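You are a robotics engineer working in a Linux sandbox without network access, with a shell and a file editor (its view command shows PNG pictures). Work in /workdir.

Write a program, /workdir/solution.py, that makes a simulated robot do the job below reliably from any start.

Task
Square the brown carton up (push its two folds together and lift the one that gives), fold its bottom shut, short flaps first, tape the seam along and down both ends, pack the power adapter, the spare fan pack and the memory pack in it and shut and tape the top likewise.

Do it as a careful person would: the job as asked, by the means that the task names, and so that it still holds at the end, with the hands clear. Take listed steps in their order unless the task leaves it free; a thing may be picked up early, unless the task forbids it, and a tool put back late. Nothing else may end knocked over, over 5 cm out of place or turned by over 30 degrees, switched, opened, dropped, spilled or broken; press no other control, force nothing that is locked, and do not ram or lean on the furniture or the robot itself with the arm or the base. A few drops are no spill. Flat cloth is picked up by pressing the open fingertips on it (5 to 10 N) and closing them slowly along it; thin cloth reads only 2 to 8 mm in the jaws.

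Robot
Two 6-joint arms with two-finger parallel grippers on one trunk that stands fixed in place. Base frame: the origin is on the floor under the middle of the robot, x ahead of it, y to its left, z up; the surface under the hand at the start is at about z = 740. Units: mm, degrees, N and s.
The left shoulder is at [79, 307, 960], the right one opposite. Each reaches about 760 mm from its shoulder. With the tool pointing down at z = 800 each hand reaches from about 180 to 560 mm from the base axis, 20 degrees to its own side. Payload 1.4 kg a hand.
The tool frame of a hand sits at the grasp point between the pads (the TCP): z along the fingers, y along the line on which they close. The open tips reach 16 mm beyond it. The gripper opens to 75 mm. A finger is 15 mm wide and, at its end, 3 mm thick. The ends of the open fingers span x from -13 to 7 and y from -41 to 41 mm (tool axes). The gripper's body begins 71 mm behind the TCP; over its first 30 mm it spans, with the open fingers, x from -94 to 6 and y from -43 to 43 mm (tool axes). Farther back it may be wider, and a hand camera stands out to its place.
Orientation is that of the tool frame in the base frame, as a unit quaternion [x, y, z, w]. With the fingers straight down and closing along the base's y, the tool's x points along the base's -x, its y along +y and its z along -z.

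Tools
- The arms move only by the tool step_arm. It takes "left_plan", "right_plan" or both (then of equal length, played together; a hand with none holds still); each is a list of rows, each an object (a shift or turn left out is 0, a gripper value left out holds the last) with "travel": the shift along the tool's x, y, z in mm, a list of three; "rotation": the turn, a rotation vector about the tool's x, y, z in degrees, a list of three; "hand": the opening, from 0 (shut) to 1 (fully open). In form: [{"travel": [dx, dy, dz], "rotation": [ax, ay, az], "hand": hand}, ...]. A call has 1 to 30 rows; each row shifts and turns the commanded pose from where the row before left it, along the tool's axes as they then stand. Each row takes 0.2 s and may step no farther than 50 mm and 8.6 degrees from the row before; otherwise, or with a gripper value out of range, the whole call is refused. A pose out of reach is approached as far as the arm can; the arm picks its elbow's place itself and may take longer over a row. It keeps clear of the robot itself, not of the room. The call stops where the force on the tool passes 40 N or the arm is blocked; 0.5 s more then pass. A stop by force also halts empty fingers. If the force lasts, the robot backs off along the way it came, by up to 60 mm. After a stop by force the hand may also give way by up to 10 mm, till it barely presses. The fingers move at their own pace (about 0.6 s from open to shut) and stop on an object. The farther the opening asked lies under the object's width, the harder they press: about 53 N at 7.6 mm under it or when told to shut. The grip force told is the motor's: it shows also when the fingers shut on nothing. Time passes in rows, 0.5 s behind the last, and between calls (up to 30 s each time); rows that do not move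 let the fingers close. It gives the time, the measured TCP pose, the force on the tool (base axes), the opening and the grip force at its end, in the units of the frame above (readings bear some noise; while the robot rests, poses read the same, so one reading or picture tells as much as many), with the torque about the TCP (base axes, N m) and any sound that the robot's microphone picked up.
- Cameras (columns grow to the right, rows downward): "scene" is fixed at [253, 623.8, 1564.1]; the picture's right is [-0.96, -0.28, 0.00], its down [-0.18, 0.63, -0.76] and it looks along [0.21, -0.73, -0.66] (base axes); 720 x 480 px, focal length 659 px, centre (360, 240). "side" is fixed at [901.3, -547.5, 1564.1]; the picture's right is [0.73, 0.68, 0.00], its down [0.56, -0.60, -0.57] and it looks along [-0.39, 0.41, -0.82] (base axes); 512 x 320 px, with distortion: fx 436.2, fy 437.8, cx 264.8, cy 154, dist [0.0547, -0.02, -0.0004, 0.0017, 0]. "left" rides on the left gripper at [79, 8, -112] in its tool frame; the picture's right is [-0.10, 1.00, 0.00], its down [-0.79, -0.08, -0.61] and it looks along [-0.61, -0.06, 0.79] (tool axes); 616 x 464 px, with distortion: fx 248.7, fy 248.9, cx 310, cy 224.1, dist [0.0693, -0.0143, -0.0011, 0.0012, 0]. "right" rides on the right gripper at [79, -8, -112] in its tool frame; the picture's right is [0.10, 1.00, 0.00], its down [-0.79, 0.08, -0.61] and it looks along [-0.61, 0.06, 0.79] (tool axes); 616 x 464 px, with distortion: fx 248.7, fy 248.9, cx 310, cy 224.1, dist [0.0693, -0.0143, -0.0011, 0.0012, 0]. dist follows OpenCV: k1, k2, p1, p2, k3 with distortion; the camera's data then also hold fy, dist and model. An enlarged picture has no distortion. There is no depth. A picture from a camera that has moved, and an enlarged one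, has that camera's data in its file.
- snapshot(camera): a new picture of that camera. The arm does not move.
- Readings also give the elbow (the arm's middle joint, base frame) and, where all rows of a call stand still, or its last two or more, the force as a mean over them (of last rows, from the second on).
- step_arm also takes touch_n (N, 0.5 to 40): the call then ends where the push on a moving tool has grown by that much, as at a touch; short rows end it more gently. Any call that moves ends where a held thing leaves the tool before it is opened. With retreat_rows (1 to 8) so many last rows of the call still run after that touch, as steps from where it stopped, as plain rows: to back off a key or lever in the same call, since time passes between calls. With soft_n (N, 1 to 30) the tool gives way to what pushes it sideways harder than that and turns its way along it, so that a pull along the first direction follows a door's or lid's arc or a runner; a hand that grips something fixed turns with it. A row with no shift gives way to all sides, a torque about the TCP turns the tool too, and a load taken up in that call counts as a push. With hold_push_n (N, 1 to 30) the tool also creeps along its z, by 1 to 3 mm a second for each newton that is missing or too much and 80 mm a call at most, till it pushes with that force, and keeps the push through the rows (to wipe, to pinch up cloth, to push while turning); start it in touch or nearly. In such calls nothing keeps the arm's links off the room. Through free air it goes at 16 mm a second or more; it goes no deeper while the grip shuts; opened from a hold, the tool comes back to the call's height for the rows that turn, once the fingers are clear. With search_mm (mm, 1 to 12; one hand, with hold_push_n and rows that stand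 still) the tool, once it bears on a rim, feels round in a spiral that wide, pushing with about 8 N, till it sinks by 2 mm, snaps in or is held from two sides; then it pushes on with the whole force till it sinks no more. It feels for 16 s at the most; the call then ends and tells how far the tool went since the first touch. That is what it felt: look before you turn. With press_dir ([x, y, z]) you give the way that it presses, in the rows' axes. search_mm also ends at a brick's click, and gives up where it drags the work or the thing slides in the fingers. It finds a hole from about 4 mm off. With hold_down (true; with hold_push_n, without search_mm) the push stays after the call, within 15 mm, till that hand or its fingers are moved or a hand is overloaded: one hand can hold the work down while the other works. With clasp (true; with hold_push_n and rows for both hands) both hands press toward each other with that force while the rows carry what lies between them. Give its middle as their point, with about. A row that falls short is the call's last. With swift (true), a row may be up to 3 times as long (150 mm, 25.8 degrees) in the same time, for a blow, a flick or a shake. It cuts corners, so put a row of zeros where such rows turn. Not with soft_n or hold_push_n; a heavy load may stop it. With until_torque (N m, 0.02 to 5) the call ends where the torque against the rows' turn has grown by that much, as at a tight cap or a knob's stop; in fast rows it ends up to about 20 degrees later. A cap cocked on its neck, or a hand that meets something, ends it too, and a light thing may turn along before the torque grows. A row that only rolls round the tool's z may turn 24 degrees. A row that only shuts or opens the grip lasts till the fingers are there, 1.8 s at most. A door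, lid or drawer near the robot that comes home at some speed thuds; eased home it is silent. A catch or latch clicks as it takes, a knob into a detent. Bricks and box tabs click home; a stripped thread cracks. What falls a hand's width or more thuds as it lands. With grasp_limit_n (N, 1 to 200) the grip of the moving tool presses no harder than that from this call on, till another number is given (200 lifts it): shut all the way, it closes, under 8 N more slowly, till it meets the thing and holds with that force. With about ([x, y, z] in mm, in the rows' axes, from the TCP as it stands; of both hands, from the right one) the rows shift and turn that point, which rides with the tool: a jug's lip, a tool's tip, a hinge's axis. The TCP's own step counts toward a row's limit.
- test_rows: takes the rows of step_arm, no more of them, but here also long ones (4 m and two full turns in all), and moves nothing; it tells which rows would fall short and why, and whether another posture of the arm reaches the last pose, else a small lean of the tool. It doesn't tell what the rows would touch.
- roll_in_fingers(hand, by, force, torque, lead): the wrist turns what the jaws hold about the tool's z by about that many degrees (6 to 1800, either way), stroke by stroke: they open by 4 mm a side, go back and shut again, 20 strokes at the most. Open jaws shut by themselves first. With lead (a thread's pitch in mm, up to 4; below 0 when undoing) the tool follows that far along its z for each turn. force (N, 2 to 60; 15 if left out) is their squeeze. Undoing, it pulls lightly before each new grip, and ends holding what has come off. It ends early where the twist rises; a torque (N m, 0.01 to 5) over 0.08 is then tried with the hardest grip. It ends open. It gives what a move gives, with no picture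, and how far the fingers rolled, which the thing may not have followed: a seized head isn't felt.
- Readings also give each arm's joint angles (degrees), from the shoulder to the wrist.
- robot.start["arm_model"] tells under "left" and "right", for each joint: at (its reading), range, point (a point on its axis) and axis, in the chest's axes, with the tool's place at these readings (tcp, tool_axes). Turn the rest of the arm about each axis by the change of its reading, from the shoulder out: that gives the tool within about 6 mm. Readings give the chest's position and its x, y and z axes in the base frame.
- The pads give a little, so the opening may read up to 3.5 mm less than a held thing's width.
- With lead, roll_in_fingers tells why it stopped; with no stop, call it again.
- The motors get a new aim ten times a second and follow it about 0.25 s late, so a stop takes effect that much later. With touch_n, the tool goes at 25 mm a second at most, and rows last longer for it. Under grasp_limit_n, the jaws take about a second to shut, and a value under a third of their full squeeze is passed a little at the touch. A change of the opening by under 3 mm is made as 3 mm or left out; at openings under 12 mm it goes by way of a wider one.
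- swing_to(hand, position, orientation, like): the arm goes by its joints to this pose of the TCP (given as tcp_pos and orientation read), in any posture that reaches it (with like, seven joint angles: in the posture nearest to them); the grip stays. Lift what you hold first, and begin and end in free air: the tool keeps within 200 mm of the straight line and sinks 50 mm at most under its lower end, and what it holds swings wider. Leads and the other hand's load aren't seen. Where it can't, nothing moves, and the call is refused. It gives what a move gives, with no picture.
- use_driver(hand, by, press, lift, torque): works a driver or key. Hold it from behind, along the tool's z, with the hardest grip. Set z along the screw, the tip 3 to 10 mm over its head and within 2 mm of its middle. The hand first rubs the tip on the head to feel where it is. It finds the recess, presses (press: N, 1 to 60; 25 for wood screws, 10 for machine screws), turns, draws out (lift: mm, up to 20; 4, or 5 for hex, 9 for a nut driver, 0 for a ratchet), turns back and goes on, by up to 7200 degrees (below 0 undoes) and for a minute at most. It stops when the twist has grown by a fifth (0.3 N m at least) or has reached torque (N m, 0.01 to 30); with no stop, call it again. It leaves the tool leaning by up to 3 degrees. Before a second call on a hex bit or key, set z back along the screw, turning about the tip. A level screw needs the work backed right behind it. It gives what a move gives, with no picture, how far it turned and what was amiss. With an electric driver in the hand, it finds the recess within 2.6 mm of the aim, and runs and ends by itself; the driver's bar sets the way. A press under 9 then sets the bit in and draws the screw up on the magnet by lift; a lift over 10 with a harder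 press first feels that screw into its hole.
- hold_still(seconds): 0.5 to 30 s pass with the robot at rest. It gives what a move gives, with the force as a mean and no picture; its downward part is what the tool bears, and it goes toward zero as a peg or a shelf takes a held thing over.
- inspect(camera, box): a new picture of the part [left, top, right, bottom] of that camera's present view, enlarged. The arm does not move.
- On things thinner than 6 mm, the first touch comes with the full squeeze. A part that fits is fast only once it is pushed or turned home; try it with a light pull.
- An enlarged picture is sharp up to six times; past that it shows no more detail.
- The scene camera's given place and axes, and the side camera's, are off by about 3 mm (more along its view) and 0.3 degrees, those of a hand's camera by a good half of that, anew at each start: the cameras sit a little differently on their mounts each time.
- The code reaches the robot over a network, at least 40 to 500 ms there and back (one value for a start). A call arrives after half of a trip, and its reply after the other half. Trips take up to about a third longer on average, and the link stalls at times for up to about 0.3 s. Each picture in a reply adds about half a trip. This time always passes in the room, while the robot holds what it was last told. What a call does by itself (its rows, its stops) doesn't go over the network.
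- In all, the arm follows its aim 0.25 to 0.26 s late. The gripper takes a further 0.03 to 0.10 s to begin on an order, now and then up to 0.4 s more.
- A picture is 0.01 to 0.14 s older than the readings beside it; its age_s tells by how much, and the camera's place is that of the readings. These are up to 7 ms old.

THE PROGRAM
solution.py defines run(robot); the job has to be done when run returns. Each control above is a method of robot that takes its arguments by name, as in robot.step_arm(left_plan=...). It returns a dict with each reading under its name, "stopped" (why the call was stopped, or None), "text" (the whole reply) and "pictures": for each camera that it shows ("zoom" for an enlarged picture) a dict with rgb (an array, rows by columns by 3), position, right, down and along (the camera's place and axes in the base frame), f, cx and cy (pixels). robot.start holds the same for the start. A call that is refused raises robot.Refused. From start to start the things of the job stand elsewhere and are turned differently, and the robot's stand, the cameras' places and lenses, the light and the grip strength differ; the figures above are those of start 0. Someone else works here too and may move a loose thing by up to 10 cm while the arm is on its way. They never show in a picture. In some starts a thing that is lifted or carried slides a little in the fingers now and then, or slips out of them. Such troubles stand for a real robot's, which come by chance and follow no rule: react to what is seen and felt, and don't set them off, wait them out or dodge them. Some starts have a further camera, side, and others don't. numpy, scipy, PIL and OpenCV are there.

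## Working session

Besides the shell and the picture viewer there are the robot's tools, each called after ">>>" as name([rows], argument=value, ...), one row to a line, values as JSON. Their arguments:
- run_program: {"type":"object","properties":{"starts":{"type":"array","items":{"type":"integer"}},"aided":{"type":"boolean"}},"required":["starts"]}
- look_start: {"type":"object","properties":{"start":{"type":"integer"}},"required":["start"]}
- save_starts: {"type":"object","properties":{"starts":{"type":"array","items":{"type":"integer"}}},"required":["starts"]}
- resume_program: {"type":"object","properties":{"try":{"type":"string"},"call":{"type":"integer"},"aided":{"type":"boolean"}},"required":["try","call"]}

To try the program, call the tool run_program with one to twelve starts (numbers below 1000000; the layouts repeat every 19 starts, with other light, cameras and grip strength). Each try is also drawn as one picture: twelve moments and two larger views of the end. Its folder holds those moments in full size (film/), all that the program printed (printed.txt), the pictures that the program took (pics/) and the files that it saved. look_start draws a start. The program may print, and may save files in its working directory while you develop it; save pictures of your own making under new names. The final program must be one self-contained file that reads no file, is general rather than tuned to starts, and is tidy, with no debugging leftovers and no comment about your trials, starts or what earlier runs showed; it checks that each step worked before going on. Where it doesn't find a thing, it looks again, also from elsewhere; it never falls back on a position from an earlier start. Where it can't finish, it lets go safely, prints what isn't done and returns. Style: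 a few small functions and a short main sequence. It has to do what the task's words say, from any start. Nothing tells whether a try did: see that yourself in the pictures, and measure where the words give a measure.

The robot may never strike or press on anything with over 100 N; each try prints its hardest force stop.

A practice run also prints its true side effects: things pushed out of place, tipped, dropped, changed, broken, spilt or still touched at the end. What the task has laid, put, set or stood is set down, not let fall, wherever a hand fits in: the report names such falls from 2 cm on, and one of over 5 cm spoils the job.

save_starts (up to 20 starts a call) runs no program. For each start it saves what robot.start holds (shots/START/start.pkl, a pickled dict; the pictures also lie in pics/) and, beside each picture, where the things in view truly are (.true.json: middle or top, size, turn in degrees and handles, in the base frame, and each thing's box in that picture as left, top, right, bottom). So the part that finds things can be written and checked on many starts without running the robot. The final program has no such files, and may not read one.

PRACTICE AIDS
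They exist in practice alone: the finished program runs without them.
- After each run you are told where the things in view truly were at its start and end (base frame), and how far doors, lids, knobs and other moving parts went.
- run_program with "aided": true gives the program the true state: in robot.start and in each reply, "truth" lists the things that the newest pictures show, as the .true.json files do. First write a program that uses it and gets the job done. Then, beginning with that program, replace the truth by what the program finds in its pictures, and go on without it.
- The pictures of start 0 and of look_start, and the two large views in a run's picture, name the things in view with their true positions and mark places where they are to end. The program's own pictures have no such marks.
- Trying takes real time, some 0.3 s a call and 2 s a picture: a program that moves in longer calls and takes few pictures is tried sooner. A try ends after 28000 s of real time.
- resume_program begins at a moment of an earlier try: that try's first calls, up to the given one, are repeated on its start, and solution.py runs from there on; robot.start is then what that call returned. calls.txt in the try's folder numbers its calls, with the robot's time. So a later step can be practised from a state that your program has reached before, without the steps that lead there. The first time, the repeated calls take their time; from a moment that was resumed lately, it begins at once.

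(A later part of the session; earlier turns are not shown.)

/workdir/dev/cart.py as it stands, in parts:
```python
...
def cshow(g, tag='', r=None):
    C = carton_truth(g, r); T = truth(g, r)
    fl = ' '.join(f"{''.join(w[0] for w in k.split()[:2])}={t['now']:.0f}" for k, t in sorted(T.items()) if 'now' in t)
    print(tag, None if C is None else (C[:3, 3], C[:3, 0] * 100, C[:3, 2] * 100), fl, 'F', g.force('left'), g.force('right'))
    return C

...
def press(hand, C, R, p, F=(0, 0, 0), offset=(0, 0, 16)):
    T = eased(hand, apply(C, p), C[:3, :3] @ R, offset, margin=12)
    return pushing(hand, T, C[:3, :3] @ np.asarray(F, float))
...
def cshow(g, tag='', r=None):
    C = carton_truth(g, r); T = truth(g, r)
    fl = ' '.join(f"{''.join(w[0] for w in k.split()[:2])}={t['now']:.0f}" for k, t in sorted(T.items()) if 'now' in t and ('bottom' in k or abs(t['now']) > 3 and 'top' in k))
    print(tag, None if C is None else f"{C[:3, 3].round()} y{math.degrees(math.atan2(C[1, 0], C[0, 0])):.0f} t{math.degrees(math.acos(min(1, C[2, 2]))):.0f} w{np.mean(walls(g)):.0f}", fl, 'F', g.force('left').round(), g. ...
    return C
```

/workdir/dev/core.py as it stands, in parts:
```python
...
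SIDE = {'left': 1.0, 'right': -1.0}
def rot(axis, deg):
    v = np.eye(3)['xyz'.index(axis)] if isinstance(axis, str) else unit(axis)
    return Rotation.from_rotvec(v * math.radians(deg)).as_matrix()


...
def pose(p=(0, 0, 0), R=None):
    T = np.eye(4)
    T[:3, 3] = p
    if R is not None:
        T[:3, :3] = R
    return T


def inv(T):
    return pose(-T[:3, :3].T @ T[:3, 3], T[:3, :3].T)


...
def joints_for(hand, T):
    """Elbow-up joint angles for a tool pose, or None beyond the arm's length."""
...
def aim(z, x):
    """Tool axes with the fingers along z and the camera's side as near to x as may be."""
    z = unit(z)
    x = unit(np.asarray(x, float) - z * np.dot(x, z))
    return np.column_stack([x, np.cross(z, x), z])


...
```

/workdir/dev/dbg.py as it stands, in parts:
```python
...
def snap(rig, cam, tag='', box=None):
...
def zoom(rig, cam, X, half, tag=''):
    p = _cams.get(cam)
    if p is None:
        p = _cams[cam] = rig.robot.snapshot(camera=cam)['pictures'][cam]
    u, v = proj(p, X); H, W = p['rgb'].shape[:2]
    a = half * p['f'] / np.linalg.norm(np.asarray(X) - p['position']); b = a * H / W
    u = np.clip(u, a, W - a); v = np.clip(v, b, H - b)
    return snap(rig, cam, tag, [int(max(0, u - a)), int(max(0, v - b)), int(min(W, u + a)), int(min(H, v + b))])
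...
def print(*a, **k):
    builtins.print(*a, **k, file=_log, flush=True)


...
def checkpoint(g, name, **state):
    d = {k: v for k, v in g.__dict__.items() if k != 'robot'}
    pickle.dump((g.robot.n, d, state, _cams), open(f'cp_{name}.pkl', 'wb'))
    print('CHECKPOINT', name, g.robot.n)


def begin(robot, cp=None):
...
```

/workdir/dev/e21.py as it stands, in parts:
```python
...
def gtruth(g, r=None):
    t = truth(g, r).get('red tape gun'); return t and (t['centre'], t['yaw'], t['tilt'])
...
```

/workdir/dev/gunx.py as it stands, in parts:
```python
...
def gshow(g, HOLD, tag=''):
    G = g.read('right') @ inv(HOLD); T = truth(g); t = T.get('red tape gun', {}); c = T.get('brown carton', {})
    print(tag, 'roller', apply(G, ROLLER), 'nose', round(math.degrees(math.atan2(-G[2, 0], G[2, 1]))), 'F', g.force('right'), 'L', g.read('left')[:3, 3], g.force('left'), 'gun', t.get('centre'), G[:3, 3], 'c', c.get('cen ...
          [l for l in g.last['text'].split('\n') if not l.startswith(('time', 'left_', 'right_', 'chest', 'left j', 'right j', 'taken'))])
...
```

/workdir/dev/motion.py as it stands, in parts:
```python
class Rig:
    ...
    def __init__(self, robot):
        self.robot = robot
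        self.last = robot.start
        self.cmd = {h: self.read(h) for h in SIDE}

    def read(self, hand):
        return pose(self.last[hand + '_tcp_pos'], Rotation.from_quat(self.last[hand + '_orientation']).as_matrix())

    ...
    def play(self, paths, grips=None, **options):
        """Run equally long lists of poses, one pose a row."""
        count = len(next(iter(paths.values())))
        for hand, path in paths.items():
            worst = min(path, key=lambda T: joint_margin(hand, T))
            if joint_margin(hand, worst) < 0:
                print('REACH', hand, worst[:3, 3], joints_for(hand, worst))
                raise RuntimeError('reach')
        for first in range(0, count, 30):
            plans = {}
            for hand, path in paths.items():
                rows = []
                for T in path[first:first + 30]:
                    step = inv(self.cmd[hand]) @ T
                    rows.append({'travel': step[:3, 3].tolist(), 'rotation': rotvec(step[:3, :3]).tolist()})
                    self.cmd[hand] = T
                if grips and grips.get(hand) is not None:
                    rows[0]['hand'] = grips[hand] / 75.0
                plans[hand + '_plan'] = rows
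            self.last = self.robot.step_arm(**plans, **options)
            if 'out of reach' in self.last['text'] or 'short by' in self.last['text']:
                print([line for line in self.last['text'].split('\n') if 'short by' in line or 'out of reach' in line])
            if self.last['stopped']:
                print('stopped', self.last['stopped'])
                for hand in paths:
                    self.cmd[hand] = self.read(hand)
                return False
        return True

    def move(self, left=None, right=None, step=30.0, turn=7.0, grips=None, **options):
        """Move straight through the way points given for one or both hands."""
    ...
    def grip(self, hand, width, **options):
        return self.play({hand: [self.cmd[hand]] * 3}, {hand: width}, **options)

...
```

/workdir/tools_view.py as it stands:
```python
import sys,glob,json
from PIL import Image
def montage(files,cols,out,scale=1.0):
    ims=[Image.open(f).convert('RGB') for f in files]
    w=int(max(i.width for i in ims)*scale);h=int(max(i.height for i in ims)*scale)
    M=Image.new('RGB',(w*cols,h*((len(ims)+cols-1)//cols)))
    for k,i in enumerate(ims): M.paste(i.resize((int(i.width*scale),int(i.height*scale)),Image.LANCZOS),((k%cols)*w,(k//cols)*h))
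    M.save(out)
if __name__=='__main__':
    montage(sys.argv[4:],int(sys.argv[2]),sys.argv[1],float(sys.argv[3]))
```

```bash
cd /workdir/dev; cat dbg.py body.py cart.py gunx.py plan.py e21.py
```

```text
from PIL import Image
import pickle
np.set_printoptions(precision=1, suppress=True, linewidth=200)
_n = [0]


def show(rig, tag=''):
    out = f'{tag} t={rig.last["time"]}'
    for h in SIDE:
        T = rig.read(h); C = rig.cmd[h]
        out += f' | {h[0]} {T[:3,3]} err {T[:3,3]-C[:3,3]} {rotvec(T[:3,:3]@C[:3,:3].T)} F {rig.force(h)} w {rig.width(h)}'
    extra = [l for l in rig.last['text'].split('\n') if not l.startswith(('time', 'left_', 'right_', 'chest', 'left joints', 'right joints', 'taken'))]
    print(out, extra if extra else '')


def truth(rig, r=None):
    return {t['name'].replace('brown carton ', ''): t for t in (r or rig.last).get('truth', [])}


def tshow(rig, r=None):
    T = truth(rig, r)
    s = ''
    for k in ('brown carton', 'inside', 'red tape gun'):
        if k in T: s += f" {k}: {T[k].get('centre', T[k].get('top'))} y{T[k].get('yaw')} t{T[k].get('tilt')};"
    s += ' ' + ' '.join(f"{''.join(w[0:2] for w in k.split()[:2])}={t['now']:.0f}" for k, t in sorted(T.items()) if 'now' in t)
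    print('   ', s)


def snap(rig, cam, tag='', box=None):
    r = rig.robot.inspect(camera=cam, box=box) if box else rig.robot.snapshot(camera=cam)
    p = r['pictures']['zoom' if box else cam]
    _n[0] += 1
    name = f's{_n[0]:02d}_{tag}_{cam}'
    Image.fromarray(p['rgb']).save(name + '.png')
    pickle.dump({'pic': p, 'truth': r.get('truth'), 'last': {k: v for k, v in rig.last.items() if k != 'pictures'}}, open(name + '.pkl', 'wb'))
    return r


def proj(p, X):
    d = np.asarray(X, float) - p['position']
    return np.array([d @ p['right'] / (d @ p['along']) * p['f'] + p['cx'], d @ p['down'] / (d @ p['along']) * p['f'] + p['cy']])


def zoom(rig, cam, X, half, tag=''):
    p = _cams.get(cam)
    if p is None:
        p = _cams[cam] = rig.robot.snapshot(camera=cam)['pictures'][cam]
    u, v = proj(p, X); H, W = p['rgb'].shape[:2]
    a = half * p['f'] / np.linalg.norm(np.asarray(X) - p['position']); b = a * H / W
    u = np.clip(u, a, W - a); v = np.clip(v, b, H - b)
    return snap(rig, cam, tag, [int(max(0, u - a)), int(max(0, v - b)), int(min(W, u + a)), int(min(H, v + b))])
_cams = {}
import builtins
_log = open('log.txt', 'w')
def print(*a, **k):
    builtins.print(*a, **k, file=_log, flush=True)


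def walls(g):
    T = truth(g)
    return [T[k]['now'] for k in ('left wall', 'right wall') if k in T] + [180 - T[k]['now'] for k in ('back wall',) if k in T]


def brief(g, tag=''):
    T = truth(g); c = T.get('brown carton', {})
    print(tag, ' | '.join(f'{g.read(h)[:3,3]} F{g.force(h)}' for h in SIDE), 'walls', np.array(walls(g)), c.get('centre'), c.get('yaw'), c.get('tilt'))


class Counted:
    def __init__(self, robot, n=0):
        self._r, self.n, self.start, self.Refused = robot, n, robot.start, robot.Refused

    def __getattr__(self, k):
        f = getattr(self._r, k)
        def call(**a):
            self.n += 1
            return f(**a)
        return call


def checkpoint(g, name, **state):
    d = {k: v for k, v in g.__dict__.items() if k != 'robot'}
    pickle.dump((g.robot.n, d, state, _cams), open(f'cp_{name}.pkl', 'wb'))
    print('CHECKPOINT', name, g.robot.n)


def begin(robot, cp=None):
    if cp is None:
        g = Rig(Counted(robot)); _cams.update(robot.start['pictures'])
        return g, {}
    import glob
    n, d, state, cams = pickle.load(open(glob.glob(f'/workdir/runs/{cp[0]}*/cp_{cp[1]}.pkl')[0], 'rb'))
    g = Rig.__new__(Rig); g.__dict__.update(d); g.robot = Counted(robot, n); _cams.update(cams)
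    return g, state


def hand_points(hand, width):
    """Points on the outline of a hand, in its tool frame."""
    w = width / 2
    half = [(0, w + 2, 16), (-12, w + 5, 5), (5, w + 5, 5), (-45, w + 8, -25), (6, w + 15, -25), (-82, w + 10, -62), (6, w + 26, -62),
            (-94, 48, -75), (6, 48, -75), (-94, 48, -100), (6, 48, -100), (-44, 32, -130), (-44, 36, -166)]
    camera = [(79 + a, 8 * SIDE[hand] + b, -112 + c) for a, b, c in ((18, 0, 0), (0, 18, 0), (0, -18, 0), (0, 0, 18), (0, 0, -18), (-40, 0, -5))]
    return np.array(half + [(x, -y, z) for x, y, z in half] + camera + [(-76, 0, -130), (-12, 0, -130), (-80, 0, -166), (-8, 0, -166)], float)

def carton_truth(g, r=None):
    """Carton frame from the truth: X along the seam, Z toward the bottom flaps."""
    T = truth(g, r); c = np.array(T['brown carton']['centre'], float)
    Z = None
    for k in ('left wall', 'right wall', 'back wall'):
        if k in T: Z = unit(T[k]['axis'])
    X = None
    if 'back bottom flap' in T: X = -unit(T['back bottom flap']['axis'])
    elif 'front bottom flap' in T: X = unit(T['front bottom flap']['axis'])
    elif 'back top flap' in T: X = unit(T['back top flap']['axis'])
    elif 'front top flap' in T: X = -unit(T['front top flap']['axis'])
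    if Z is None or X is None: return None
    R = aim(Z, X)
    w = math.radians(np.mean(walls(g)) if r is None and walls(g) else 90)
    return pose(c - 76.7 * (R[:, 1] * math.sin(w) + R[:, 0] * math.cos(w)), R)
def cshow(g, tag='', r=None):
    C = carton_truth(g, r); T = truth(g, r)
    fl = ' '.join(f"{''.join(w[0] for w in k.split()[:2])}={t['now']:.0f}" for k, t in sorted(T.items()) if 'now' in t)
    print(tag, None if C is None else (C[:3, 3], C[:3, 0] * 100, C[:3, 2] * 100), fl, 'F', g.force('left'), g.force('right'))
    return C

def flap_at(end, a, r, along=0.0, off=5.0):
    """Point on the outside of a flap in the carton frame, and the way to push it. end: (+-1,0) short, (0,+-1) long."""
    e = np.array([end[0], end[1], 0.0]); t = math.radians(a); Z = np.array([0, 0, 1.0])
    hinge = e * (111.75, 76.7, 0) + Z * (41.5 if end[0] else 45.5)
    n = e * math.cos(t) + Z * math.sin(t)
    return hinge + r * (Z * math.cos(t) - e * math.sin(t)) + off * n + along * np.abs(e[[1, 0, 2]]), -n
def press(hand, C, R, p, F=(0, 0, 0), offset=(0, 0, 16)):
    T = eased(hand, apply(C, p), C[:3, :3] @ R, offset, margin=12)
    return pushing(hand, T, C[:3, :3] @ np.asarray(F, float))
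def fold(hand, C, R, end, a, r=55, along=0, k=4.5):
    p, d = flap_at(end, a, r, along)
    return press(hand, C, R, p, d * k * 55 / r * np.clip(0.35 + a / 140, 0, 1) * (a > 0))
def wedge(hand, C, R, end, a, along=0.0, slope=41, s=22, T0=None, lean=22):
    """Command that holds a flap at angle a with a steep push on its edge."""
    T0 = T0 or (240 if end[0] else 420)
    e = np.array([end[0], end[1], 0.0]); Z = np.array([0, 0, 1.0])
    g = math.radians(max(a, slope))
    p = flap_at(end, a, 76, along, 0)[0] + s * (e * math.sin(g) - Z * math.cos(g)) + 4 * (e * math.cos(g) + Z * math.sin(g))
    lean = math.radians(np.clip(90 - a, 0, lean))
    F = T0 * np.clip(0.4 + a / 25, 0, 1) / ((76 if a < slope else 76 - s) * max(math.sin(math.radians(a) + lean), 0.3))
    return press(hand, C, R, p, F * (-e * math.sin(lean) - Z * math.cos(lean)))
def watch(g, C, tag='', limit=25):
    N = cshow(g, tag)
    if N is not None and (np.linalg.norm(N[:3, 3] - C[:3, 3]) > limit or np.linalg.norm(rotvec(N[:3, :3] @ C[:3, :3].T)) > 12 or abs(np.mean(walls(g)) - 88) > 14):
        zoom(g, 'side', C[:3, 3] + (0, 0, 50), 300); raise SystemExit
    return N
def cshow(g, tag='', r=None):
    C = carton_truth(g, r); T = truth(g, r)
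    fl = ' '.join(f"{''.join(w[0] for w in k.split()[:2])}={t['now']:.0f}" for k, t in sorted(T.items()) if 'now' in t and ('bottom' in k or abs(t['now']) > 3 and 'top' in k))
    print(tag, None if C is None else f"{C[:3, 3].round()} y{math.degrees(math.atan2(C[1, 0], C[0, 0])):.0f} t{math.degrees(math.acos(min(1, C[2, 2]))):.0f} w{np.mean(walls(g)):.0f}", fl, 'F', g.force('left').round(), g.force('right').round())
    return C

ROLLER = np.array([141.5, -50.5, 0])
def gun_cmd(G, HOLD, F=(0, 0, 0)):
    T = G @ HOLD
    q = joints_for('right', T)
    assert joint_margin('right', T) > 0, q
    tau = jacobian('right', q, apply(G, (20, -5, -3)))[:3].T @ (0, 0, 5.2) + jacobian('right', q, apply(G, ROLLER))[:3].T @ F
    return link_frames('right', q + np.degrees(tau / STIFFNESS))[-1]
def gun_at(p, nose, yaw=0):
    R = rot('z', yaw) @ rot('y', nose) @ rot('x', 90)
    return pose(np.array(p) - R @ ROLLER, R)
def gshow(g, HOLD, tag=''):
    G = g.read('right') @ inv(HOLD); T = truth(g); t = T.get('red tape gun', {}); c = T.get('brown carton', {})
    print(tag, 'roller', apply(G, ROLLER), 'nose', round(math.degrees(math.atan2(-G[2, 0], G[2, 1]))), 'F', g.force('right'), 'L', g.read('left')[:3, 3], g.force('left'), 'gun', t.get('centre'), G[:3, 3], 'c', c.get('centre'), c.get('yaw'),
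          [l for l in g.last['text'].split('\n') if not l.startswith(('time', 'left_', 'right_', 'chest', 'left j', 'right j', 'taken'))])
def gun_hold(tilt, x=-50, sign=1):
    t = math.radians(tilt)
    return tip_at((x, -17.5, -14), aim((math.sin(t), 0, -math.cos(t)), (sign, 0, 0)))
def on_path(s, gap=0.0, top=47.5, end=113.5):
    """Roller's middle and the way it presses, s mm along the tape (0 = middle of the seam)."""
    r = 12 + gap; a = abs(s); e = np.sign(s) or 1
    t = np.clip((a - end) / 19, 0, 1) * math.pi / 2
    n = np.array([e * math.sin(t), 0, math.cos(t)])
    return np.array([e * min(a, end), 0, top - max(a - end - 19, 0)]) + r * n, -n
def nose_at(s): return np.interp(s, (-135, -110, -40, 100, 125), (96, 78, 58, 48, 42))


def margins(hand, p, R):
    """Least distance (degrees) from a joint limit for many tool poses at once."""
    s = -SIDE[hand]
    w = p + R @ (-44, 0, -166.3) - (60, 300 * SIDE[hand], 960)
    yaw = np.arctan2(w[..., 1], w[..., 0])
    c, n = np.cos(yaw)[..., None], np.sin(yaw)[..., None]
    ahead, aside, up = c * R[..., 0, :] + n * R[..., 1, :], c * R[..., 1, :] - n * R[..., 0, :], R[..., 2, :]
    swing = -np.arcsin(np.clip(aside[..., 2], -1, 1))
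    pitch = np.arctan2(ahead[..., 2], up[..., 2])
    pitch = pitch + 2 * np.pi * (pitch < -np.pi / 4)
    roll = np.arctan2(aside[..., 0], aside[..., 1])
    r = np.hypot(w[..., 0], w[..., 1]) - 20 - 74 * np.sin(pitch)
    z = w[..., 2] - 74 * np.cos(pitch)
    upper, fore = 264.0, math.hypot(60, 245)
    reach = (r * r + z * z - upper ** 2 - fore ** 2) / (2 * upper * fore)
    bend = np.arccos(np.clip(reach, -1, 1))
    shoulder = np.arctan2(r, z) - np.arctan2(fore * np.sin(bend), upper + fore * np.cos(bend))
    elbow = bend + math.atan2(60, 245)
    q = np.degrees(np.stack([s * yaw, shoulder, elbow, pitch - shoulder - elbow, s * swing + np.pi / 2, s * roll], -1))
    least = np.minimum(np.minimum(q - LIMITS[:, 0], LIMITS[:, 1] - q).min(-1), q[..., 2] - 24)
    return np.where(reach > 1, -11 - 100 * (reach - 1), least)


def all_turns(step=10):
    """Tool axes for a grid of leans and rolls."""
    turns = []
    for lean in range(0, 91, step):
        for way in np.arange(0, 360, 360 / max(1, round(360 / step * math.sin(math.radians(lean))))):
            tilt = rot('z', way) @ rot('y', -lean) @ rot('z', -way)
            turns += [tilt @ down(roll) for roll in range(0, 360, 15)]
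    return np.array(turns)


TURNS = all_turns()


def box_gap(points, T, half):
    """Distance of points from a box, below zero inside it."""
    d = np.abs(apply(inv(T), points)) - half
    return np.linalg.norm(np.maximum(d, 0), axis=-1) + np.minimum(d.max(-1), 0)


NUDGES = np.array(sorted(((x, y, z) for x in range(-60, 61, 5) for y in range(-60, 61, 5) for z in range(-60, 61, 10)), key=np.linalg.norm))
NUDGE_SIZE, NUDGES = np.linalg.norm(NUDGES, axis=1), from_rotvec(NUDGES)


def eased(hand, point, R, offset=(0, 0, 16), margin=10.0):
    """Pose with the tool's point `offset` at `point`, turned from R as little as the reach asks."""
    turns = NUDGES @ R
    places = point - turns @ np.asarray(offset, float)
    best = np.argmin(NUDGE_SIZE + 10 * np.maximum(margin - margins(hand, places, turns), 0))
    return pose(places[best], turns[best])
def run(robot):
    try: go(robot)
    except SystemExit: print('ABORT')
def gtruth(g, r=None):
    t = truth(g, r).get('red tape gun'); return t and (t['centre'], t['yaw'], t['tilt'])
def go(robot):
    g, s = begin(robot, ('037', 'long-1'))
    C = cshow(g)
    G = pose((402, -512, 777), rot('z', 6)); G2 = pose((385, -490, 777), rot('z', 42))
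    H1 = gun_hold(25, -50, -1); H = gun_hold(18)
    up = lambda z: pose((0, 0, z))
    g.move(right=[up(150) @ G @ H1, up(60) @ G @ H1], grips={'right': 55})
    g.move(right=up(2) @ G @ H1, step=12)
    g.play({'right': [g.cmd['right']] * 4}, {'right': 0}, grasp_limit_n=200); print(g.width('right'))
    g.move(right=[gun_cmd(up(15) @ G, H1), gun_cmd(up(15) @ G2, H1), gun_cmd(up(2) @ G2, H1), G2 @ H1], step=8, turn=4)
    g.grip('right', 55)
    g.move(right=up(70) @ G2 @ H1)
    g.move(right=[up(70) @ G2 @ gun_hold(0, -50, -1) @ pose(R=rot('z', 0))])
    T = g.cmd['right']; q = joints_for('right', T); q2 = joints_for('right', up(70) @ G2 @ H); print(q, q2)
    g.play({'right': [link_frames('right', q + (q2 - q) * t)[-1] for t in np.linspace(0, 1, 28)[1:]]})
    t = gtruth(g, zoom(g, 'side', G2[:3, 3], 250)); print(t)
    G2 = pose(t[0], rot('z', t[1]))
    g.move(right=[up(50) @ G2 @ H, up(2) @ G2 @ H], step=12); show(g)
    g.play({'right': [g.cmd['right']] * 4}, {'right': 0}); print(g.width('right'))
    print(gtruth(g, zoom(g, 'side', G2[:3, 3], 250)), (g.read('right') @ inv(H))[:3, 3])
    g.move(right=gun_cmd(up(120) @ G2, H), step=12)
    A = C @ gun_at((-175, 0, 40), 96, 180)
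    g.move(right=gun_cmd(A, H), step=15, turn=4); gshow(g, H)
    RL = aim((-1, 0, -0.8), (0, 0, -1))
    g.move(left=[press('left', C, RL, (150, 0, 150)), press('left', C, RL, (62, 0, 125))], grips={'left': 64})
    g.move(left=[press('left', C, RL, (62, 0, 80), (0, 0, -10)), press('left', C, RL, (62, 0, 47), (0, 0, -17))], step=8); C = cshow(g)
    gshow(g, H)
    checkpoint(g, 'ready', H=H)
    zoom(g, 'side', C[:3, 3] + (0, 0, 80), 350)
```

```bash
cd /workdir/dev; ./mk.sh core.py motion.py dbg.py body.py cart.py gunx.py plan.py e21.py; cat /workdir/log.sh /workdir/last.sh dry.py geom.py cam.py an.py
```

```text
#!/bin/bash
cd /workdir; cat $(ls -d runs/* | tail -1)/log.txt | sed 's/brown carton: //; s/inside.*None;//' | uniq
#!/bin/bash
# last.sh cols scale [glob]: montage of the newest run's pictures
cd /workdir; d=$(ls -d runs/* | tail -1); echo $d
python3 tools_view.py v/a.png ${1:-3} ${2:-0.8} $d/${3:-s[0-9]*.png}
"""Runs solution.py against a kinematic stand-in, to catch reach errors and typos before a real try."""
import sys, os, runpy, pickle, glob, numpy as np, tempfile
from scipy.spatial.transform import Rotation as Ro
sys.path.insert(0,'/workdir/dev'); import geom
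class Dry:
    n = 0
    class Refused(Exception): pass
    def __init__(s, last):
        s.start = s.last = dict(last); s.pics = pickle.load(open('/workdir/shots/15/start.pkl', 'rb'))['pictures']; s.start['pictures'] = s.pics
    def step_arm(s, **k):
        s.last = dict(s.last, stopped=None, text='')
        for h in ('left', 'right'):
            p = np.array(s.last[h + '_tcp_pos'], float); R = Ro.from_quat(s.last[h + '_orientation'])
            for r in k.get(h + '_plan', []):
                if 'hand' in r: s.last[h + '_gripper_width'] = 75 * r['hand']
                p = p + R.apply(r['travel']); R = R * Ro.from_rotvec(np.radians(r['rotation']))
            s.last[h + '_tcp_pos'] = list(p); s.last[h + '_orientation'] = list(R.as_quat())
        s.n += 1; P = [geom.arm_cloud(h, geom.pose(s.last[h + '_tcp_pos'], Ro.from_quat(s.last[h + '_orientation']).as_matrix()), s.last[h + '_gripper_width']) for h in ('left', 'right')]
        d = geom.gap(*P)
        if d < 25: print('call', s.n, 'arms', round(d), 'apart')
        return s.last
    def hold_still(s, **k): return s.last
    def snapshot(s, camera): return dict(s.last, pictures={camera: s.pics[camera]})
    def inspect(s, camera, box): return dict(s.last, pictures={'zoom': s.pics[camera]})
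if len(sys.argv) > 2: last = pickle.load(open(glob.glob(f'/workdir/runs/{sys.argv[1]}*/cp_{sys.argv[2]}.pkl')[0], 'rb'))[1]['last']
else: last = pickle.load(open(f'/workdir/shots/{sys.argv[1]}/start.pkl', 'rb'))
os.makedirs('/tmp/dry', exist_ok=True); os.chdir('/tmp/dry')
try: runpy.run_path('/workdir/solution.py')['run'](Dry(last)); print('dry ok')
except Exception:
    import traceback; print(''.join(traceback.format_exc().splitlines(True)[-9:])); os.system('tail -2 log.txt | cut -c1-250')
"""Offline point clouds of the arms, for clearance checks."""
exec(open('/workdir/dev/core.py').read())
from scipy.spatial import cKDTree
def _box(lo, hi, n=12):
    g = np.stack(np.meshgrid(*[np.linspace(a, b, max(2, int((b - a) / n) + 1)) for a, b in zip(lo, hi)]), -1).reshape(-1, 3)
    return g[((g == lo) | (g == hi)).any(1)]
def _rod(a, b, r, n=12):
    a, b = np.array(a, float), np.array(b, float); R = aim(b - a, (0.3, 0.5, 0.81))
    return np.array([a + t * (b - a) + r * (R[:, 0] * math.cos(u) + R[:, 1] * math.sin(u)) for t in np.linspace(0, 1, max(2, int(np.linalg.norm(b - a) / n))) for u in np.linspace(0, 6.28, max(4, int(6.28 * r / n)), endpoint=False)])
_c = {}
def hand_cloud(hand, width):
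    k = hand, round(width / 5)
    if k not in _c:
        w = width / 2; f = []
        for t in np.linspace(0, 1, 9):
            for x in np.linspace(-4 - 78 * t, 4 + 2 * t, 2 + int(7 * t)):
                f += [(x, s * (w + y), 16 - 78 * t) for s in (1, -1) for y in (0, 3 + 23 * t)]
        _c[k] = np.vstack([f, _box((-94, -48, -101), (6, 48, -71)), _rod((-44, 0, -100), (-44, 0, -170), 33), _box((64, 8 * SIDE[hand] - 15, -127), (94, 8 * SIDE[hand] + 15, -97)), _rod((-10, 0, -130), (70, 8 * SIDE[hand], -115), 6)])
    return _c[k]
def arm_cloud(hand, T, width):
    pts = [apply(T, hand_cloud(hand, width))]
    q = joints_for(hand, T)
    if q is not None:
        f = link_frames(hand, q); o = [F[:3, 3] for F in f]
        pts += [_rod(o[3], o[2], 38, 20), _rod(o[2], apply(f[1], (-60, 0, 0)), 30, 20), _rod(o[3] - 35 * f[3][:3, 0], o[3] + 35 * f[3][:3, 0], 33, 20), _rod(o[2] - 40 * f[2][:3, 1], o[2] + 40 * f[2][:3, 1], 33, 20)]
    return np.vstack(pts)
def gap(A, B): return cKDTree(A).query(B)[0].min()


class View:
    """A picture with its camera's place and lens."""

    def __init__(self, picture, place=None):
        self.rgb = picture['rgb']
        R = np.column_stack([picture['right'], picture['down'], picture['along']]).astype(float)
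        self.place = place if place is not None else pose(picture['position'], Rotation.from_matrix(R).as_matrix())
        self.f = np.array([picture['f'], picture.get('fy', picture['f'])], float)
        self.centre = np.array([picture['cx'], picture['cy']], float)
        self.dist = np.array(picture.get('dist', np.zeros(5)), float)

    def project(self, points):
        p = apply(inv(self.place), points)
        depth = np.maximum(p[..., 2], 1e-3)
        x, y = p[..., 0] / depth, p[..., 1] / depth
        k1, k2, p1, p2, k3 = self.dist
        r2 = np.minimum(x * x + y * y, 3.0)
        k = 1 + r2 * (k1 + r2 * (k2 + r2 * k3))
        u = x * k + 2 * p1 * x * y + p2 * (r2 + 2 * x * x)
        v = y * k + 2 * p2 * x * y + p1 * (r2 + 2 * y * y)
        return np.stack([u, v], -1) * self.f + self.centre - 0.5

    def rays(self, pixels):
        p = (np.asarray(pixels, float).reshape(-1, 1, 2) + 0.5 - self.centre) / self.f
        xy = cv2.undistortPoints(p, np.eye(3), self.dist).reshape(-1, 2)
        return np.column_stack([xy, np.ones(len(xy))]) @ self.place[:3, :3].T

    def on_level(self, pixels, z):
        d = self.rays(pixels)
        return self.place[:3, 3] + d * ((z - self.place[2, 3]) / d[:, 2])[:, None]
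exec(open('/workdir/dev/core.py').read()); exec(open('/workdir/dev/cam.py').read())
import pickle,glob,json
from PIL import Image
np.set_printoptions(precision=1, suppress=True, linewidth=200)
def load(f):
    f=glob.glob(f)[0] if '*' in f else f
    return pickle.load(open(f,'rb'))
def rect(v,T,xr,yr,s=3,grid=20):
    xs=np.arange(xr[0],xr[1],1/s);ys=np.arange(yr[1],yr[0],-1/s)
    X,Y=np.meshgrid(xs,ys);uv=v.project(apply(T,np.stack([X,Y,0*X],-1))).astype(np.float32)
    im=cv2.remap(v.rgb,uv[...,0],uv[...,1],cv2.INTER_CUBIC)
    if grid:
        for x in range(int(np.ceil(xr[0]/grid))*grid,xr[1],grid):
            for y in range(int(np.ceil(yr[0]/grid))*grid,yr[1],grid): cv2.circle(im,(int((x-xr[0])*s),int((yr[1]-y)*s)),1,(0,255,255),-1)
            cv2.putText(im,str(x),(int((x-xr[0])*s)-10,10),0,0.35,(0,0,255))
        for y in range(int(np.ceil(yr[0]/grid))*grid,yr[1],grid): cv2.putText(im,str(y),(0,int((yr[1]-y)*s)+3),0,0.35,(0,0,255))
    return im
def save(im,f='/workdir/v/a.png'): Image.fromarray(im).save(f)
```

>>> resume_program(try="037_start15", call=107, aided=true)

```text
start 15: the program ran to its end; ended at 295 s after 18 calls; force stops 0; side effects: parcel left bottom is still touched; parcel front bottom is still touched; pk gun is still touched; picture: runs/038_start15/film.png
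truly, at the start (base frame, mm): brown carton middle [375.0, -129.0, 750.0], turned -90.0 degrees; power adapter middle [526.0, 106.0, 763.0], turned -71.0 degrees; brown carton inside top [335.0, -129.0, 826.0], turned -90.0 degrees; spare fan pack middle [302.0, 67.0, 761.0], turned -155.0 degrees; memory pack middle [420.0, 240.0, 757.0], turned -104.0 degrees; brown carton back wall middle [375.0, -279.0, 759.0], turned to 178.0 degrees (shut 90.0, open 0.0); grey work board middle [405.0, -204.0, 744.0], turned -90.0 degrees; brown carton back bottom flap middle [292.0, -279.0, 759.0], turned to 0.0 degrees (shut 90.0, open 0.0); brown carton right wall middle [375.0, -314.0, 752.0], turned to 2.0 degrees (shut 90.0, open 0.0); brown carton back top flap middle [459.0, -278.0, 759.0], turned to 0.0 degrees (shut 90.0, open 0.0); brown carton right bottom flap middle [296.0, -314.0, 752.0], turned to -0.0 degrees (shut 90.0, open 0.0); brown carton left wall middle [375.0, -94.0, 756.0], turned to 2.0 degrees (shut 90.0, open 0.0); brown carton front bottom flap middle [291.0, -129.0, 750.0], turned to 0.0 degrees (shut 90.0, open 0.0); brown carton right top flap middle [455.0, -313.0, 752.0], turned to -0.0 degrees (shut 90.0, open 0.0); brown carton front top flap middle [459.0, -128.0, 750.0], turned to 0.0 degrees (shut 90.0, open 0.0); brown carton left bottom flap middle [295.0, -94.0, 756.0], turned to 0.0 degrees (shut 90.0, open 0.0)
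truly, at the end (base frame, mm): brown carton middle [345.0, -189.0, 869.0], turned -52.0 degrees; power adapter middle [526.0, 106.0, 763.0], turned -71.0 degrees; brown carton inside top [405.0, -142.0, 909.0], turned -52.0 degrees; spare fan pack middle [300.0, 85.0, 761.0], turned -158.0 degrees; memory pack middle [420.0, 241.0, 757.0], turned -103.0 degrees; brown carton left bottom flap middle [360.0, -85.0, 910.0], turned to 91.4 degrees (shut 90.0, open 0.0); brown carton left wall middle [337.0, -55.0, 869.0], turned to 88.9 degrees (shut 90.0, open 0.0); brown carton front bottom flap middle [374.0, -167.0, 926.0], turned to 74.0 degrees (shut 90.0, open 0.0); red tape gun middle [550.0, -334.0, 1056.0], turned 90.0 degrees; brown carton back bottom flap middle [449.0, -111.0, 945.0], turned to 38.9 degrees (shut 90.0, open 0.0); brown carton left top flap middle [338.0, -55.0, 789.0], turned to 1.0 degrees (shut 90.0, open 0.0); brown carton back wall middle [467.0, -97.0, 869.0], turned to 91.1 degrees (shut 90.0, open 0.0); brown carton right bottom flap middle [452.0, -201.0, 912.0], turned to 88.4 degrees (shut 90.0, open 0.0); brown carton front top flap middle [345.0, -190.0, 786.0], turned to -0.5 degrees (shut 90.0, open 0.0); brown carton back top flap middle [465.0, -98.0, 786.0], turned to 4.0 degrees (shut 90.0, open 0.0); brown carton right wall middle [475.0, -231.0, 869.0], turned to 88.9 degrees (shut 90.0, open 0.0)
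truly, parts that move: brown carton back wall turns from 90 (shut) to 0 (open) degrees: 178 at the start, 90.3 to 178 on the way, 91.1 at the end; brown carton back bottom flap turns from 90 (shut) to 0 (open) degrees: 0 at the start, -4.5 to 76.3 on the way, 38.9 at the end; brown carton right wall turns from 90 (shut) to 0 (open) degrees: 2 at the start, 2 to 89.7 on the way, 88.9 at the end; brown carton back top flap turns from 90 (shut) to 0 (open) degrees: 0 at the start, -4.5 to 4 on the way, 4 at the end; brown carton right bottom flap turns from 90 (shut) to 0 (open) degrees: -0 at the start, -0 to 96.1 on the way, 88.4 at the end; brown carton left wall turns from 90 (shut) to 0 (open) degrees: 2 at the start, 2 to 89.7 on the way, 88.9 at the end; brown carton front bottom flap turns from 90 (shut) to 0 (open) degrees: 0 at the start, 0 to 90.3 on the way, 74 at the end; brown carton right top flap turns from 90 (shut) to 0 (open) degrees: -0 at the start, -0 to -0 on the way, -0 at the end
```

```bash
cd /workdir; ./log.sh; ./last.sh 2 1.0
```

```text
 [ 401. -148.  869.] y128 t0 w89 bb=40 fb=52 lb=90 rb=87 F [0. 1. 0.] [0. 0. 0.]
21.8
[-31.9  31.5  94.5  53.9  90.  -73.9] [-53.1  31.3 100.5  49.8  72.1  84.6]
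([388.0, -490.0, 777.0], 42.0, 0)
 t=271.1 | l [ 361.7  -35.5 1025.7] err [ 2.2 -2.1  0.6] [ 0.1 -0.  -0.2] F [ 0.  -0.8 -0.8] w 0.0 | r [ 358.2 -539.   783.4] err [-0.7  0.8  3.2] [-0.3 -0.   0.5] F [-0.5  0.2  1. ] w 54.7 
21.8
([388.0, -490.0, 777.0], 42.0, 0) [ 387.7 -488.8  781.7]
 roller [ 511.5 -284.6  916.4] nose 95 F [-4.4  0.8 -5.8] L [ 361.5  -35.4 1025.6] [ 0.3 -1.  -0.4] gun [550.0, -335.0, 1056.0] [ 548.7 -335.1 1052.9] c [340.0, -194.0, 869.0] -52.0 []
 [ 406. -143.  869.] y128 t0 w89 bb=39 bt=4 fb=74 lb=91 rb=88 F [-4.  3. 20.] [-1.  0. -5.]
 roller [ 512.4 -284.7  916.5] nose 95 F [-1.3  0.2 -4.8] L [330.2 -90.6 920.1] [-3.7  2.9 19.5] gun [550.0, -334.0, 1056.0] [ 549.6 -335.3 1053. ] c [345.0, -189.0, 869.0] -52.0 []
CHECKPOINT ready 124
runs/038_start15
```

View /workdir/v/a.png

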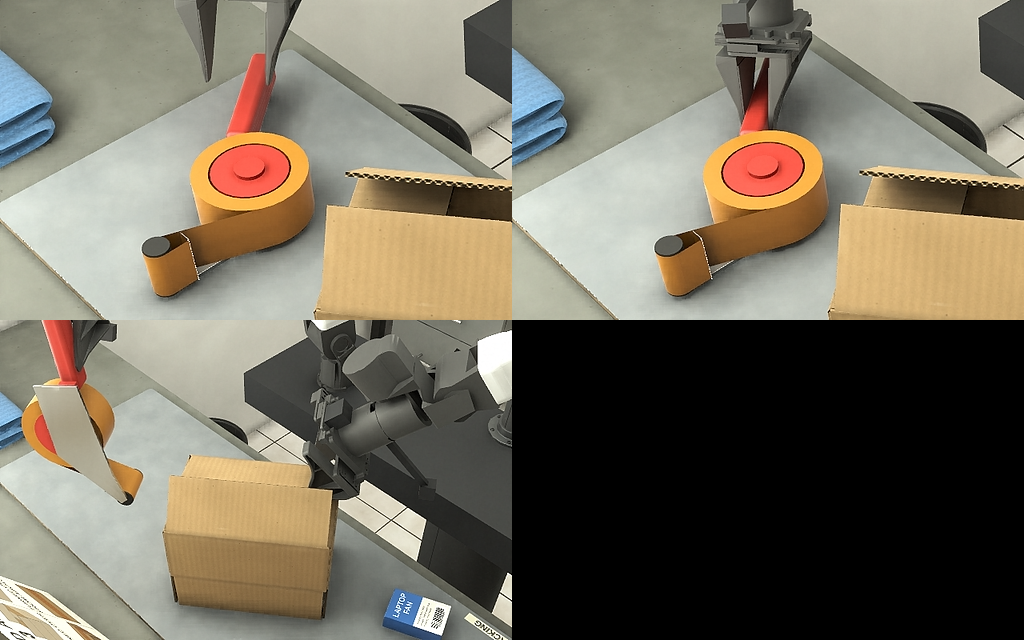

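```bash
cd /workdir/dev; cat > e22.py <<'EOF'
def run(robot):
    try: go(robot)
    except SystemExit: print('ABORT')
def go(robot):
    g, s = begin(robot, ('038', 'ready')); H = s['H']
    C = cshow(g)
    RL = aim((-1, 0, -0.8), (0, 0, -1))
    g.move(left=[press('left', C, RL, (62, 0, 125))], step=10); C = cshow(g)
    g.move(left=[press('left', C, RL, (62, -5, 125))], grips={'left': 75}); g.grip('left', 75)
    zoom(g, 'side', C[:3, 3] + (0, 0, 80), 200); snap(g, 'left')
    g.move(left=[press('left', C, RL, (62, -4, 80), (0, 0, -10)), press('left', C, RL, (62, 0, 47), (0, 0, -17))], step=8); C = cshow(g)
    gshow(g, H)
    checkpoint(g, 'ready', H=H)
    zoom(g, 'side', C[:3, 3] + (0, 0, 80), 200); snap(g, 'right')
EOF
./mk.sh core.py motion.py dbg.py body.py cart.py gunx.py plan.py e22.py; python3 dry.py 038 ready
```

```text
dry ok
```

>>> resume_program(try="038_start15", call=124, aided=true)

```text
start 15: the program ran to its end; ended at 311 s after 8 calls; force stops 0; side effects: parcel back bottom is still touched; parcel front bottom is still touched; pk gun is still touched; picture: runs/039_start15/film.png
truly, at the start (base frame, mm): brown carton middle [375.0, -129.0, 750.0], turned -90.0 degrees; power adapter middle [526.0, 106.0, 763.0], turned -71.0 degrees; brown carton inside top [335.0, -129.0, 826.0], turned -90.0 degrees; spare fan pack middle [302.0, 67.0, 761.0], turned -155.0 degrees; memory pack middle [420.0, 240.0, 757.0], turned -104.0 degrees; brown carton back wall middle [375.0, -279.0, 759.0], turned to 178.0 degrees (shut 90.0, open 0.0); grey work board middle [405.0, -204.0, 744.0], turned -90.0 degrees; brown carton back bottom flap middle [292.0, -279.0, 759.0], turned to 0.0 degrees (shut 90.0, open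 0.0); brown carton right wall middle [375.0, -314.0, 752.0], turned to 2.0 degrees (shut 90.0, open 0.0); brown carton back top flap middle [459.0, -278.0, 759.0], turned to 0.0 degrees (shut 90.0, open 0.0); brown carton right bottom flap middle [296.0, -314.0, 752.0], turned to -0.0 degrees (shut 90.0, open 0.0); brown carton left wall middle [375.0, -94.0, 756.0], turned to 2.0 degrees (shut 90.0, open 0.0); brown carton front bottom flap middle [291.0, -129.0, 750.0], turned to 0.0 degrees (shut 90.0, open 0.0); brown carton right top flap middle [455.0, -313.0, 752.0], turned to -0.0 degrees (shut 90.0, open 0.0); brown carton front top flap middle [459.0, -128.0, 750.0], turned to 0.0 degrees (shut 90.0, open 0.0); brown carton left bottom flap middle [295.0, -94.0, 756.0], turned to 0.0 degrees (shut 90.0, open 0.0)
truly, at the end (base frame, mm): brown carton middle [337.0, -164.0, 869.0], turned -61.0 degrees; power adapter middle [526.0, 106.0, 763.0], turned -71.0 degrees; brown carton inside top [405.0, -128.0, 909.0], turned -61.0 degrees; spare fan pack middle [300.0, 85.0, 761.0], turned -158.0 degrees; memory pack middle [420.0, 241.0, 757.0], turned -103.0 degrees; brown carton left bottom flap middle [369.0, -64.0, 911.0], turned to 90.4 degrees (shut 90.0, open 0.0); brown carton back bottom flap middle [449.0, -105.0, 942.0], turned to 44.4 degrees (shut 90.0, open 0.0); red tape gun middle [540.0, -334.0, 1033.0], turned 124.0 degrees; brown carton front bottom flap middle [370.0, -146.0, 921.0], turned to 80.8 degrees (shut 90.0, open 0.0); brown carton left wall middle [352.0, -30.0, 869.0], turned to 89.3 degrees (shut 90.0, open 0.0); brown carton back wall middle [473.0, -92.0, 869.0], turned to 90.7 degrees (shut 90.0, open 0.0); brown carton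 right bottom flap middle [441.0, -193.0, 912.0], turned to 89.0 degrees (shut 90.0, open 0.0); brown carton left top flap middle [352.0, -31.0, 790.0], turned to 1.0 degrees (shut 90.0, open 0.0); brown carton back top flap middle [474.0, -92.0, 786.0], turned to -1.2 degrees (shut 90.0, open 0.0); brown carton right wall middle [459.0, -226.0, 869.0], turned to 89.3 degrees (shut 90.0, open 0.0); brown carton front top flap middle [338.0, -164.0, 786.0], turned to 2.2 degrees (shut 90.0, open 0.0)
truly, parts that move: brown carton back wall turns from 90 (shut) to 0 (open) degrees: 178 at the start, 90.6 to 178 on the way, 90.7 at the end; brown carton back bottom flap turns from 90 (shut) to 0 (open) degrees: 0 at the start, 0 to 44.4 on the way, 44.4 at the end; brown carton right wall turns from 90 (shut) to 0 (open) degrees: 2 at the start, 2 to 89.4 on the way, 89.3 at the end; brown carton back top flap turns from 90 (shut) to 0 (open) degrees: 0 at the start, -1.2 to 4 on the way, -1.2 at the end; brown carton right bottom flap turns from 90 (shut) to 0 (open) degrees: -0 at the start, -0 to 89 on the way, 89 at the end; brown carton left wall turns from 90 (shut) to 0 (open) degrees: 2 at the start, 2 to 89.4 on the way, 89.3 at the end; brown carton front bottom flap turns from 90 (shut) to 0 (open) degrees: 0 at the start, 0 to 80.8 on the way, 80.8 at the end; brown carton right top flap turns from 90 (shut) to 0 (open) degrees: -0 at the start, -0 to -0 on the way, -0 at the end
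```

```bash
cd /workdir; ./log.sh; ./last.sh 2 1.0
```

```text
 [ 406. -143.  869.] y128 t0 w89 bb=39 bt=4 fb=74 lb=91 rb=88 F [-4.  3. 20.] [-1.  0. -5.]
 [ 409. -125.  869.] y119 t0 w89 bb=39 fb=53 lb=90 rb=87 F [-1.  1. -1.] [-0. -0. -4.]
stopped stopped in row 27 (left hand): the arm was blocked (hand on something outside); the commanded pose is now the measured one
 [ 405. -128.  869.] y119 t0 w89 bb=44 fb=81 lb=90 rb=89 F [-0. -0.  3.] [-1.  0. -4.]
 roller [ 491.4 -282.   898.4] nose 99 F [-0.8  0.1 -4.1] L [396.6 -58.3 940.6] [-0.1 -0.5  2.9] gun [540.0, -334.0, 1033.0] [ 539.3 -335.9 1030.2] c [337.0, -164.0, 869.0] -61.0 ['stops so far: 1', 'stopped in row 27 (left hand): the arm was blocked (hand on something outside); the commanded pose is now the measured one']
CHECKPOINT ready 130
runs/039_start15
```

View /workdir/v/a.png

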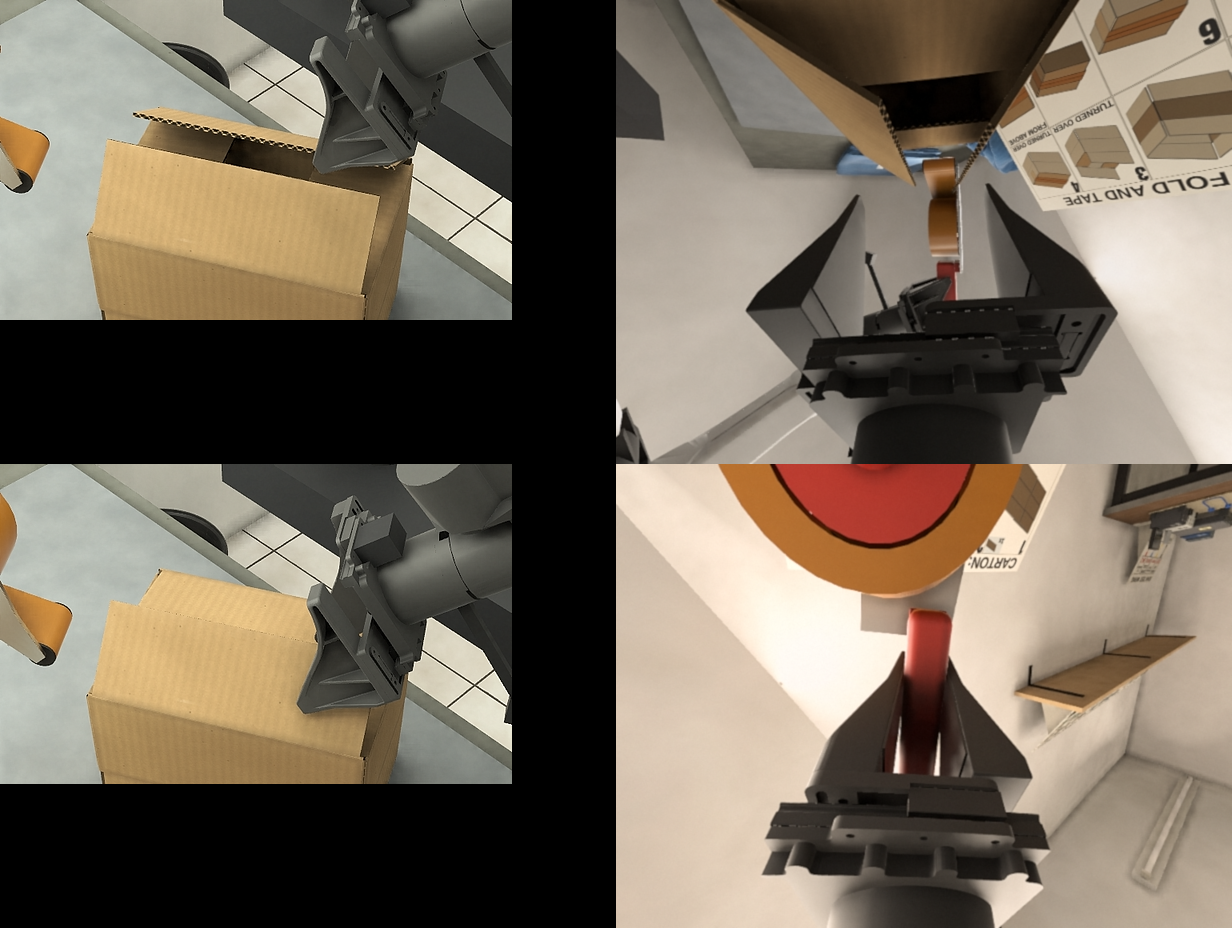

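```bash
cd /workdir/dev; python3 - <<'EOF'
s=open('motion.py').read()
s=s.replace("""                for hand in paths:
                    self.cmd[hand] = self.read(hand)
                return False""","""                self.cmd = {h: self.read(h) for h in SIDE}
                return False""")
open('motion.py','w').write(s)
s=open('e21.py').read()
a=s.index("    RL = aim"); b=s.index("    gshow(g, H)\n    checkpoint")
s=s[:a]+"""    checkpoint(g, 'gun', H=H)
    RL = aim((-1, 0, -0.22), (0, 0, -1)); O = (6, 0, 16)
    g.move(left=[press('left', C, RL, (60, 0, 150), offset=O), press('left', C, RL, (25, -4, 105), offset=O)], grips={'left': 24})
    print(joints_for('left', g.cmd['left'])); zoom(g, 'side', C[:3, 3] + (0, 0, 80), 250)
    g.move(left=[press('left', C, RL, (25, -2, 70), (0, 0, -8), O), press('left', C, RL, (25, 0, 47.5), (0, 0, -17), O)], step=6); C = cshow(g)
"""+s[b:]
s=s.replace("    t = gtruth(g, zoom(g, 'side', G2[:3, 3], 250)); print(t)\n    G2 = pose(t[0], rot('z', t[1]))","    G2 = pose((388, -490, 777), rot('z', 42))").replace("    print(gtruth(g, zoom(g, 'side', G2[:3, 3], 250)), (g.read('right') @ inv(H))[:3, 3])\n","")
open('e22.py','w').write(s)
EOF
./mk.sh core.py motion.py dbg.py body.py cart.py gunx.py plan.py e22.py; python3 dry.py 037 long-1; tail -5 /tmp/dry/log.txt
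```

```text
dry ok
CHECKPOINT gun 120
[ 52.6  14.7 122.1 -34.4  90.7   0.2]
 [ 401. -148.  869.] y128 t0 w89 bb=40 fb=52 lb=90 rb=87 F [0. 1. 0.] [0. 0. 0.]
 roller [ 537.5 -287.   938.1] nose 90 F [0.1 0.4 0.5] L [315.6 -35.7 772.3] [0.  0.6 0.1] gun None [ 562.1 -333.9 1078.7] c [340.0, -195.0, 869.0] -52.0 ['']
CHECKPOINT ready 124
```

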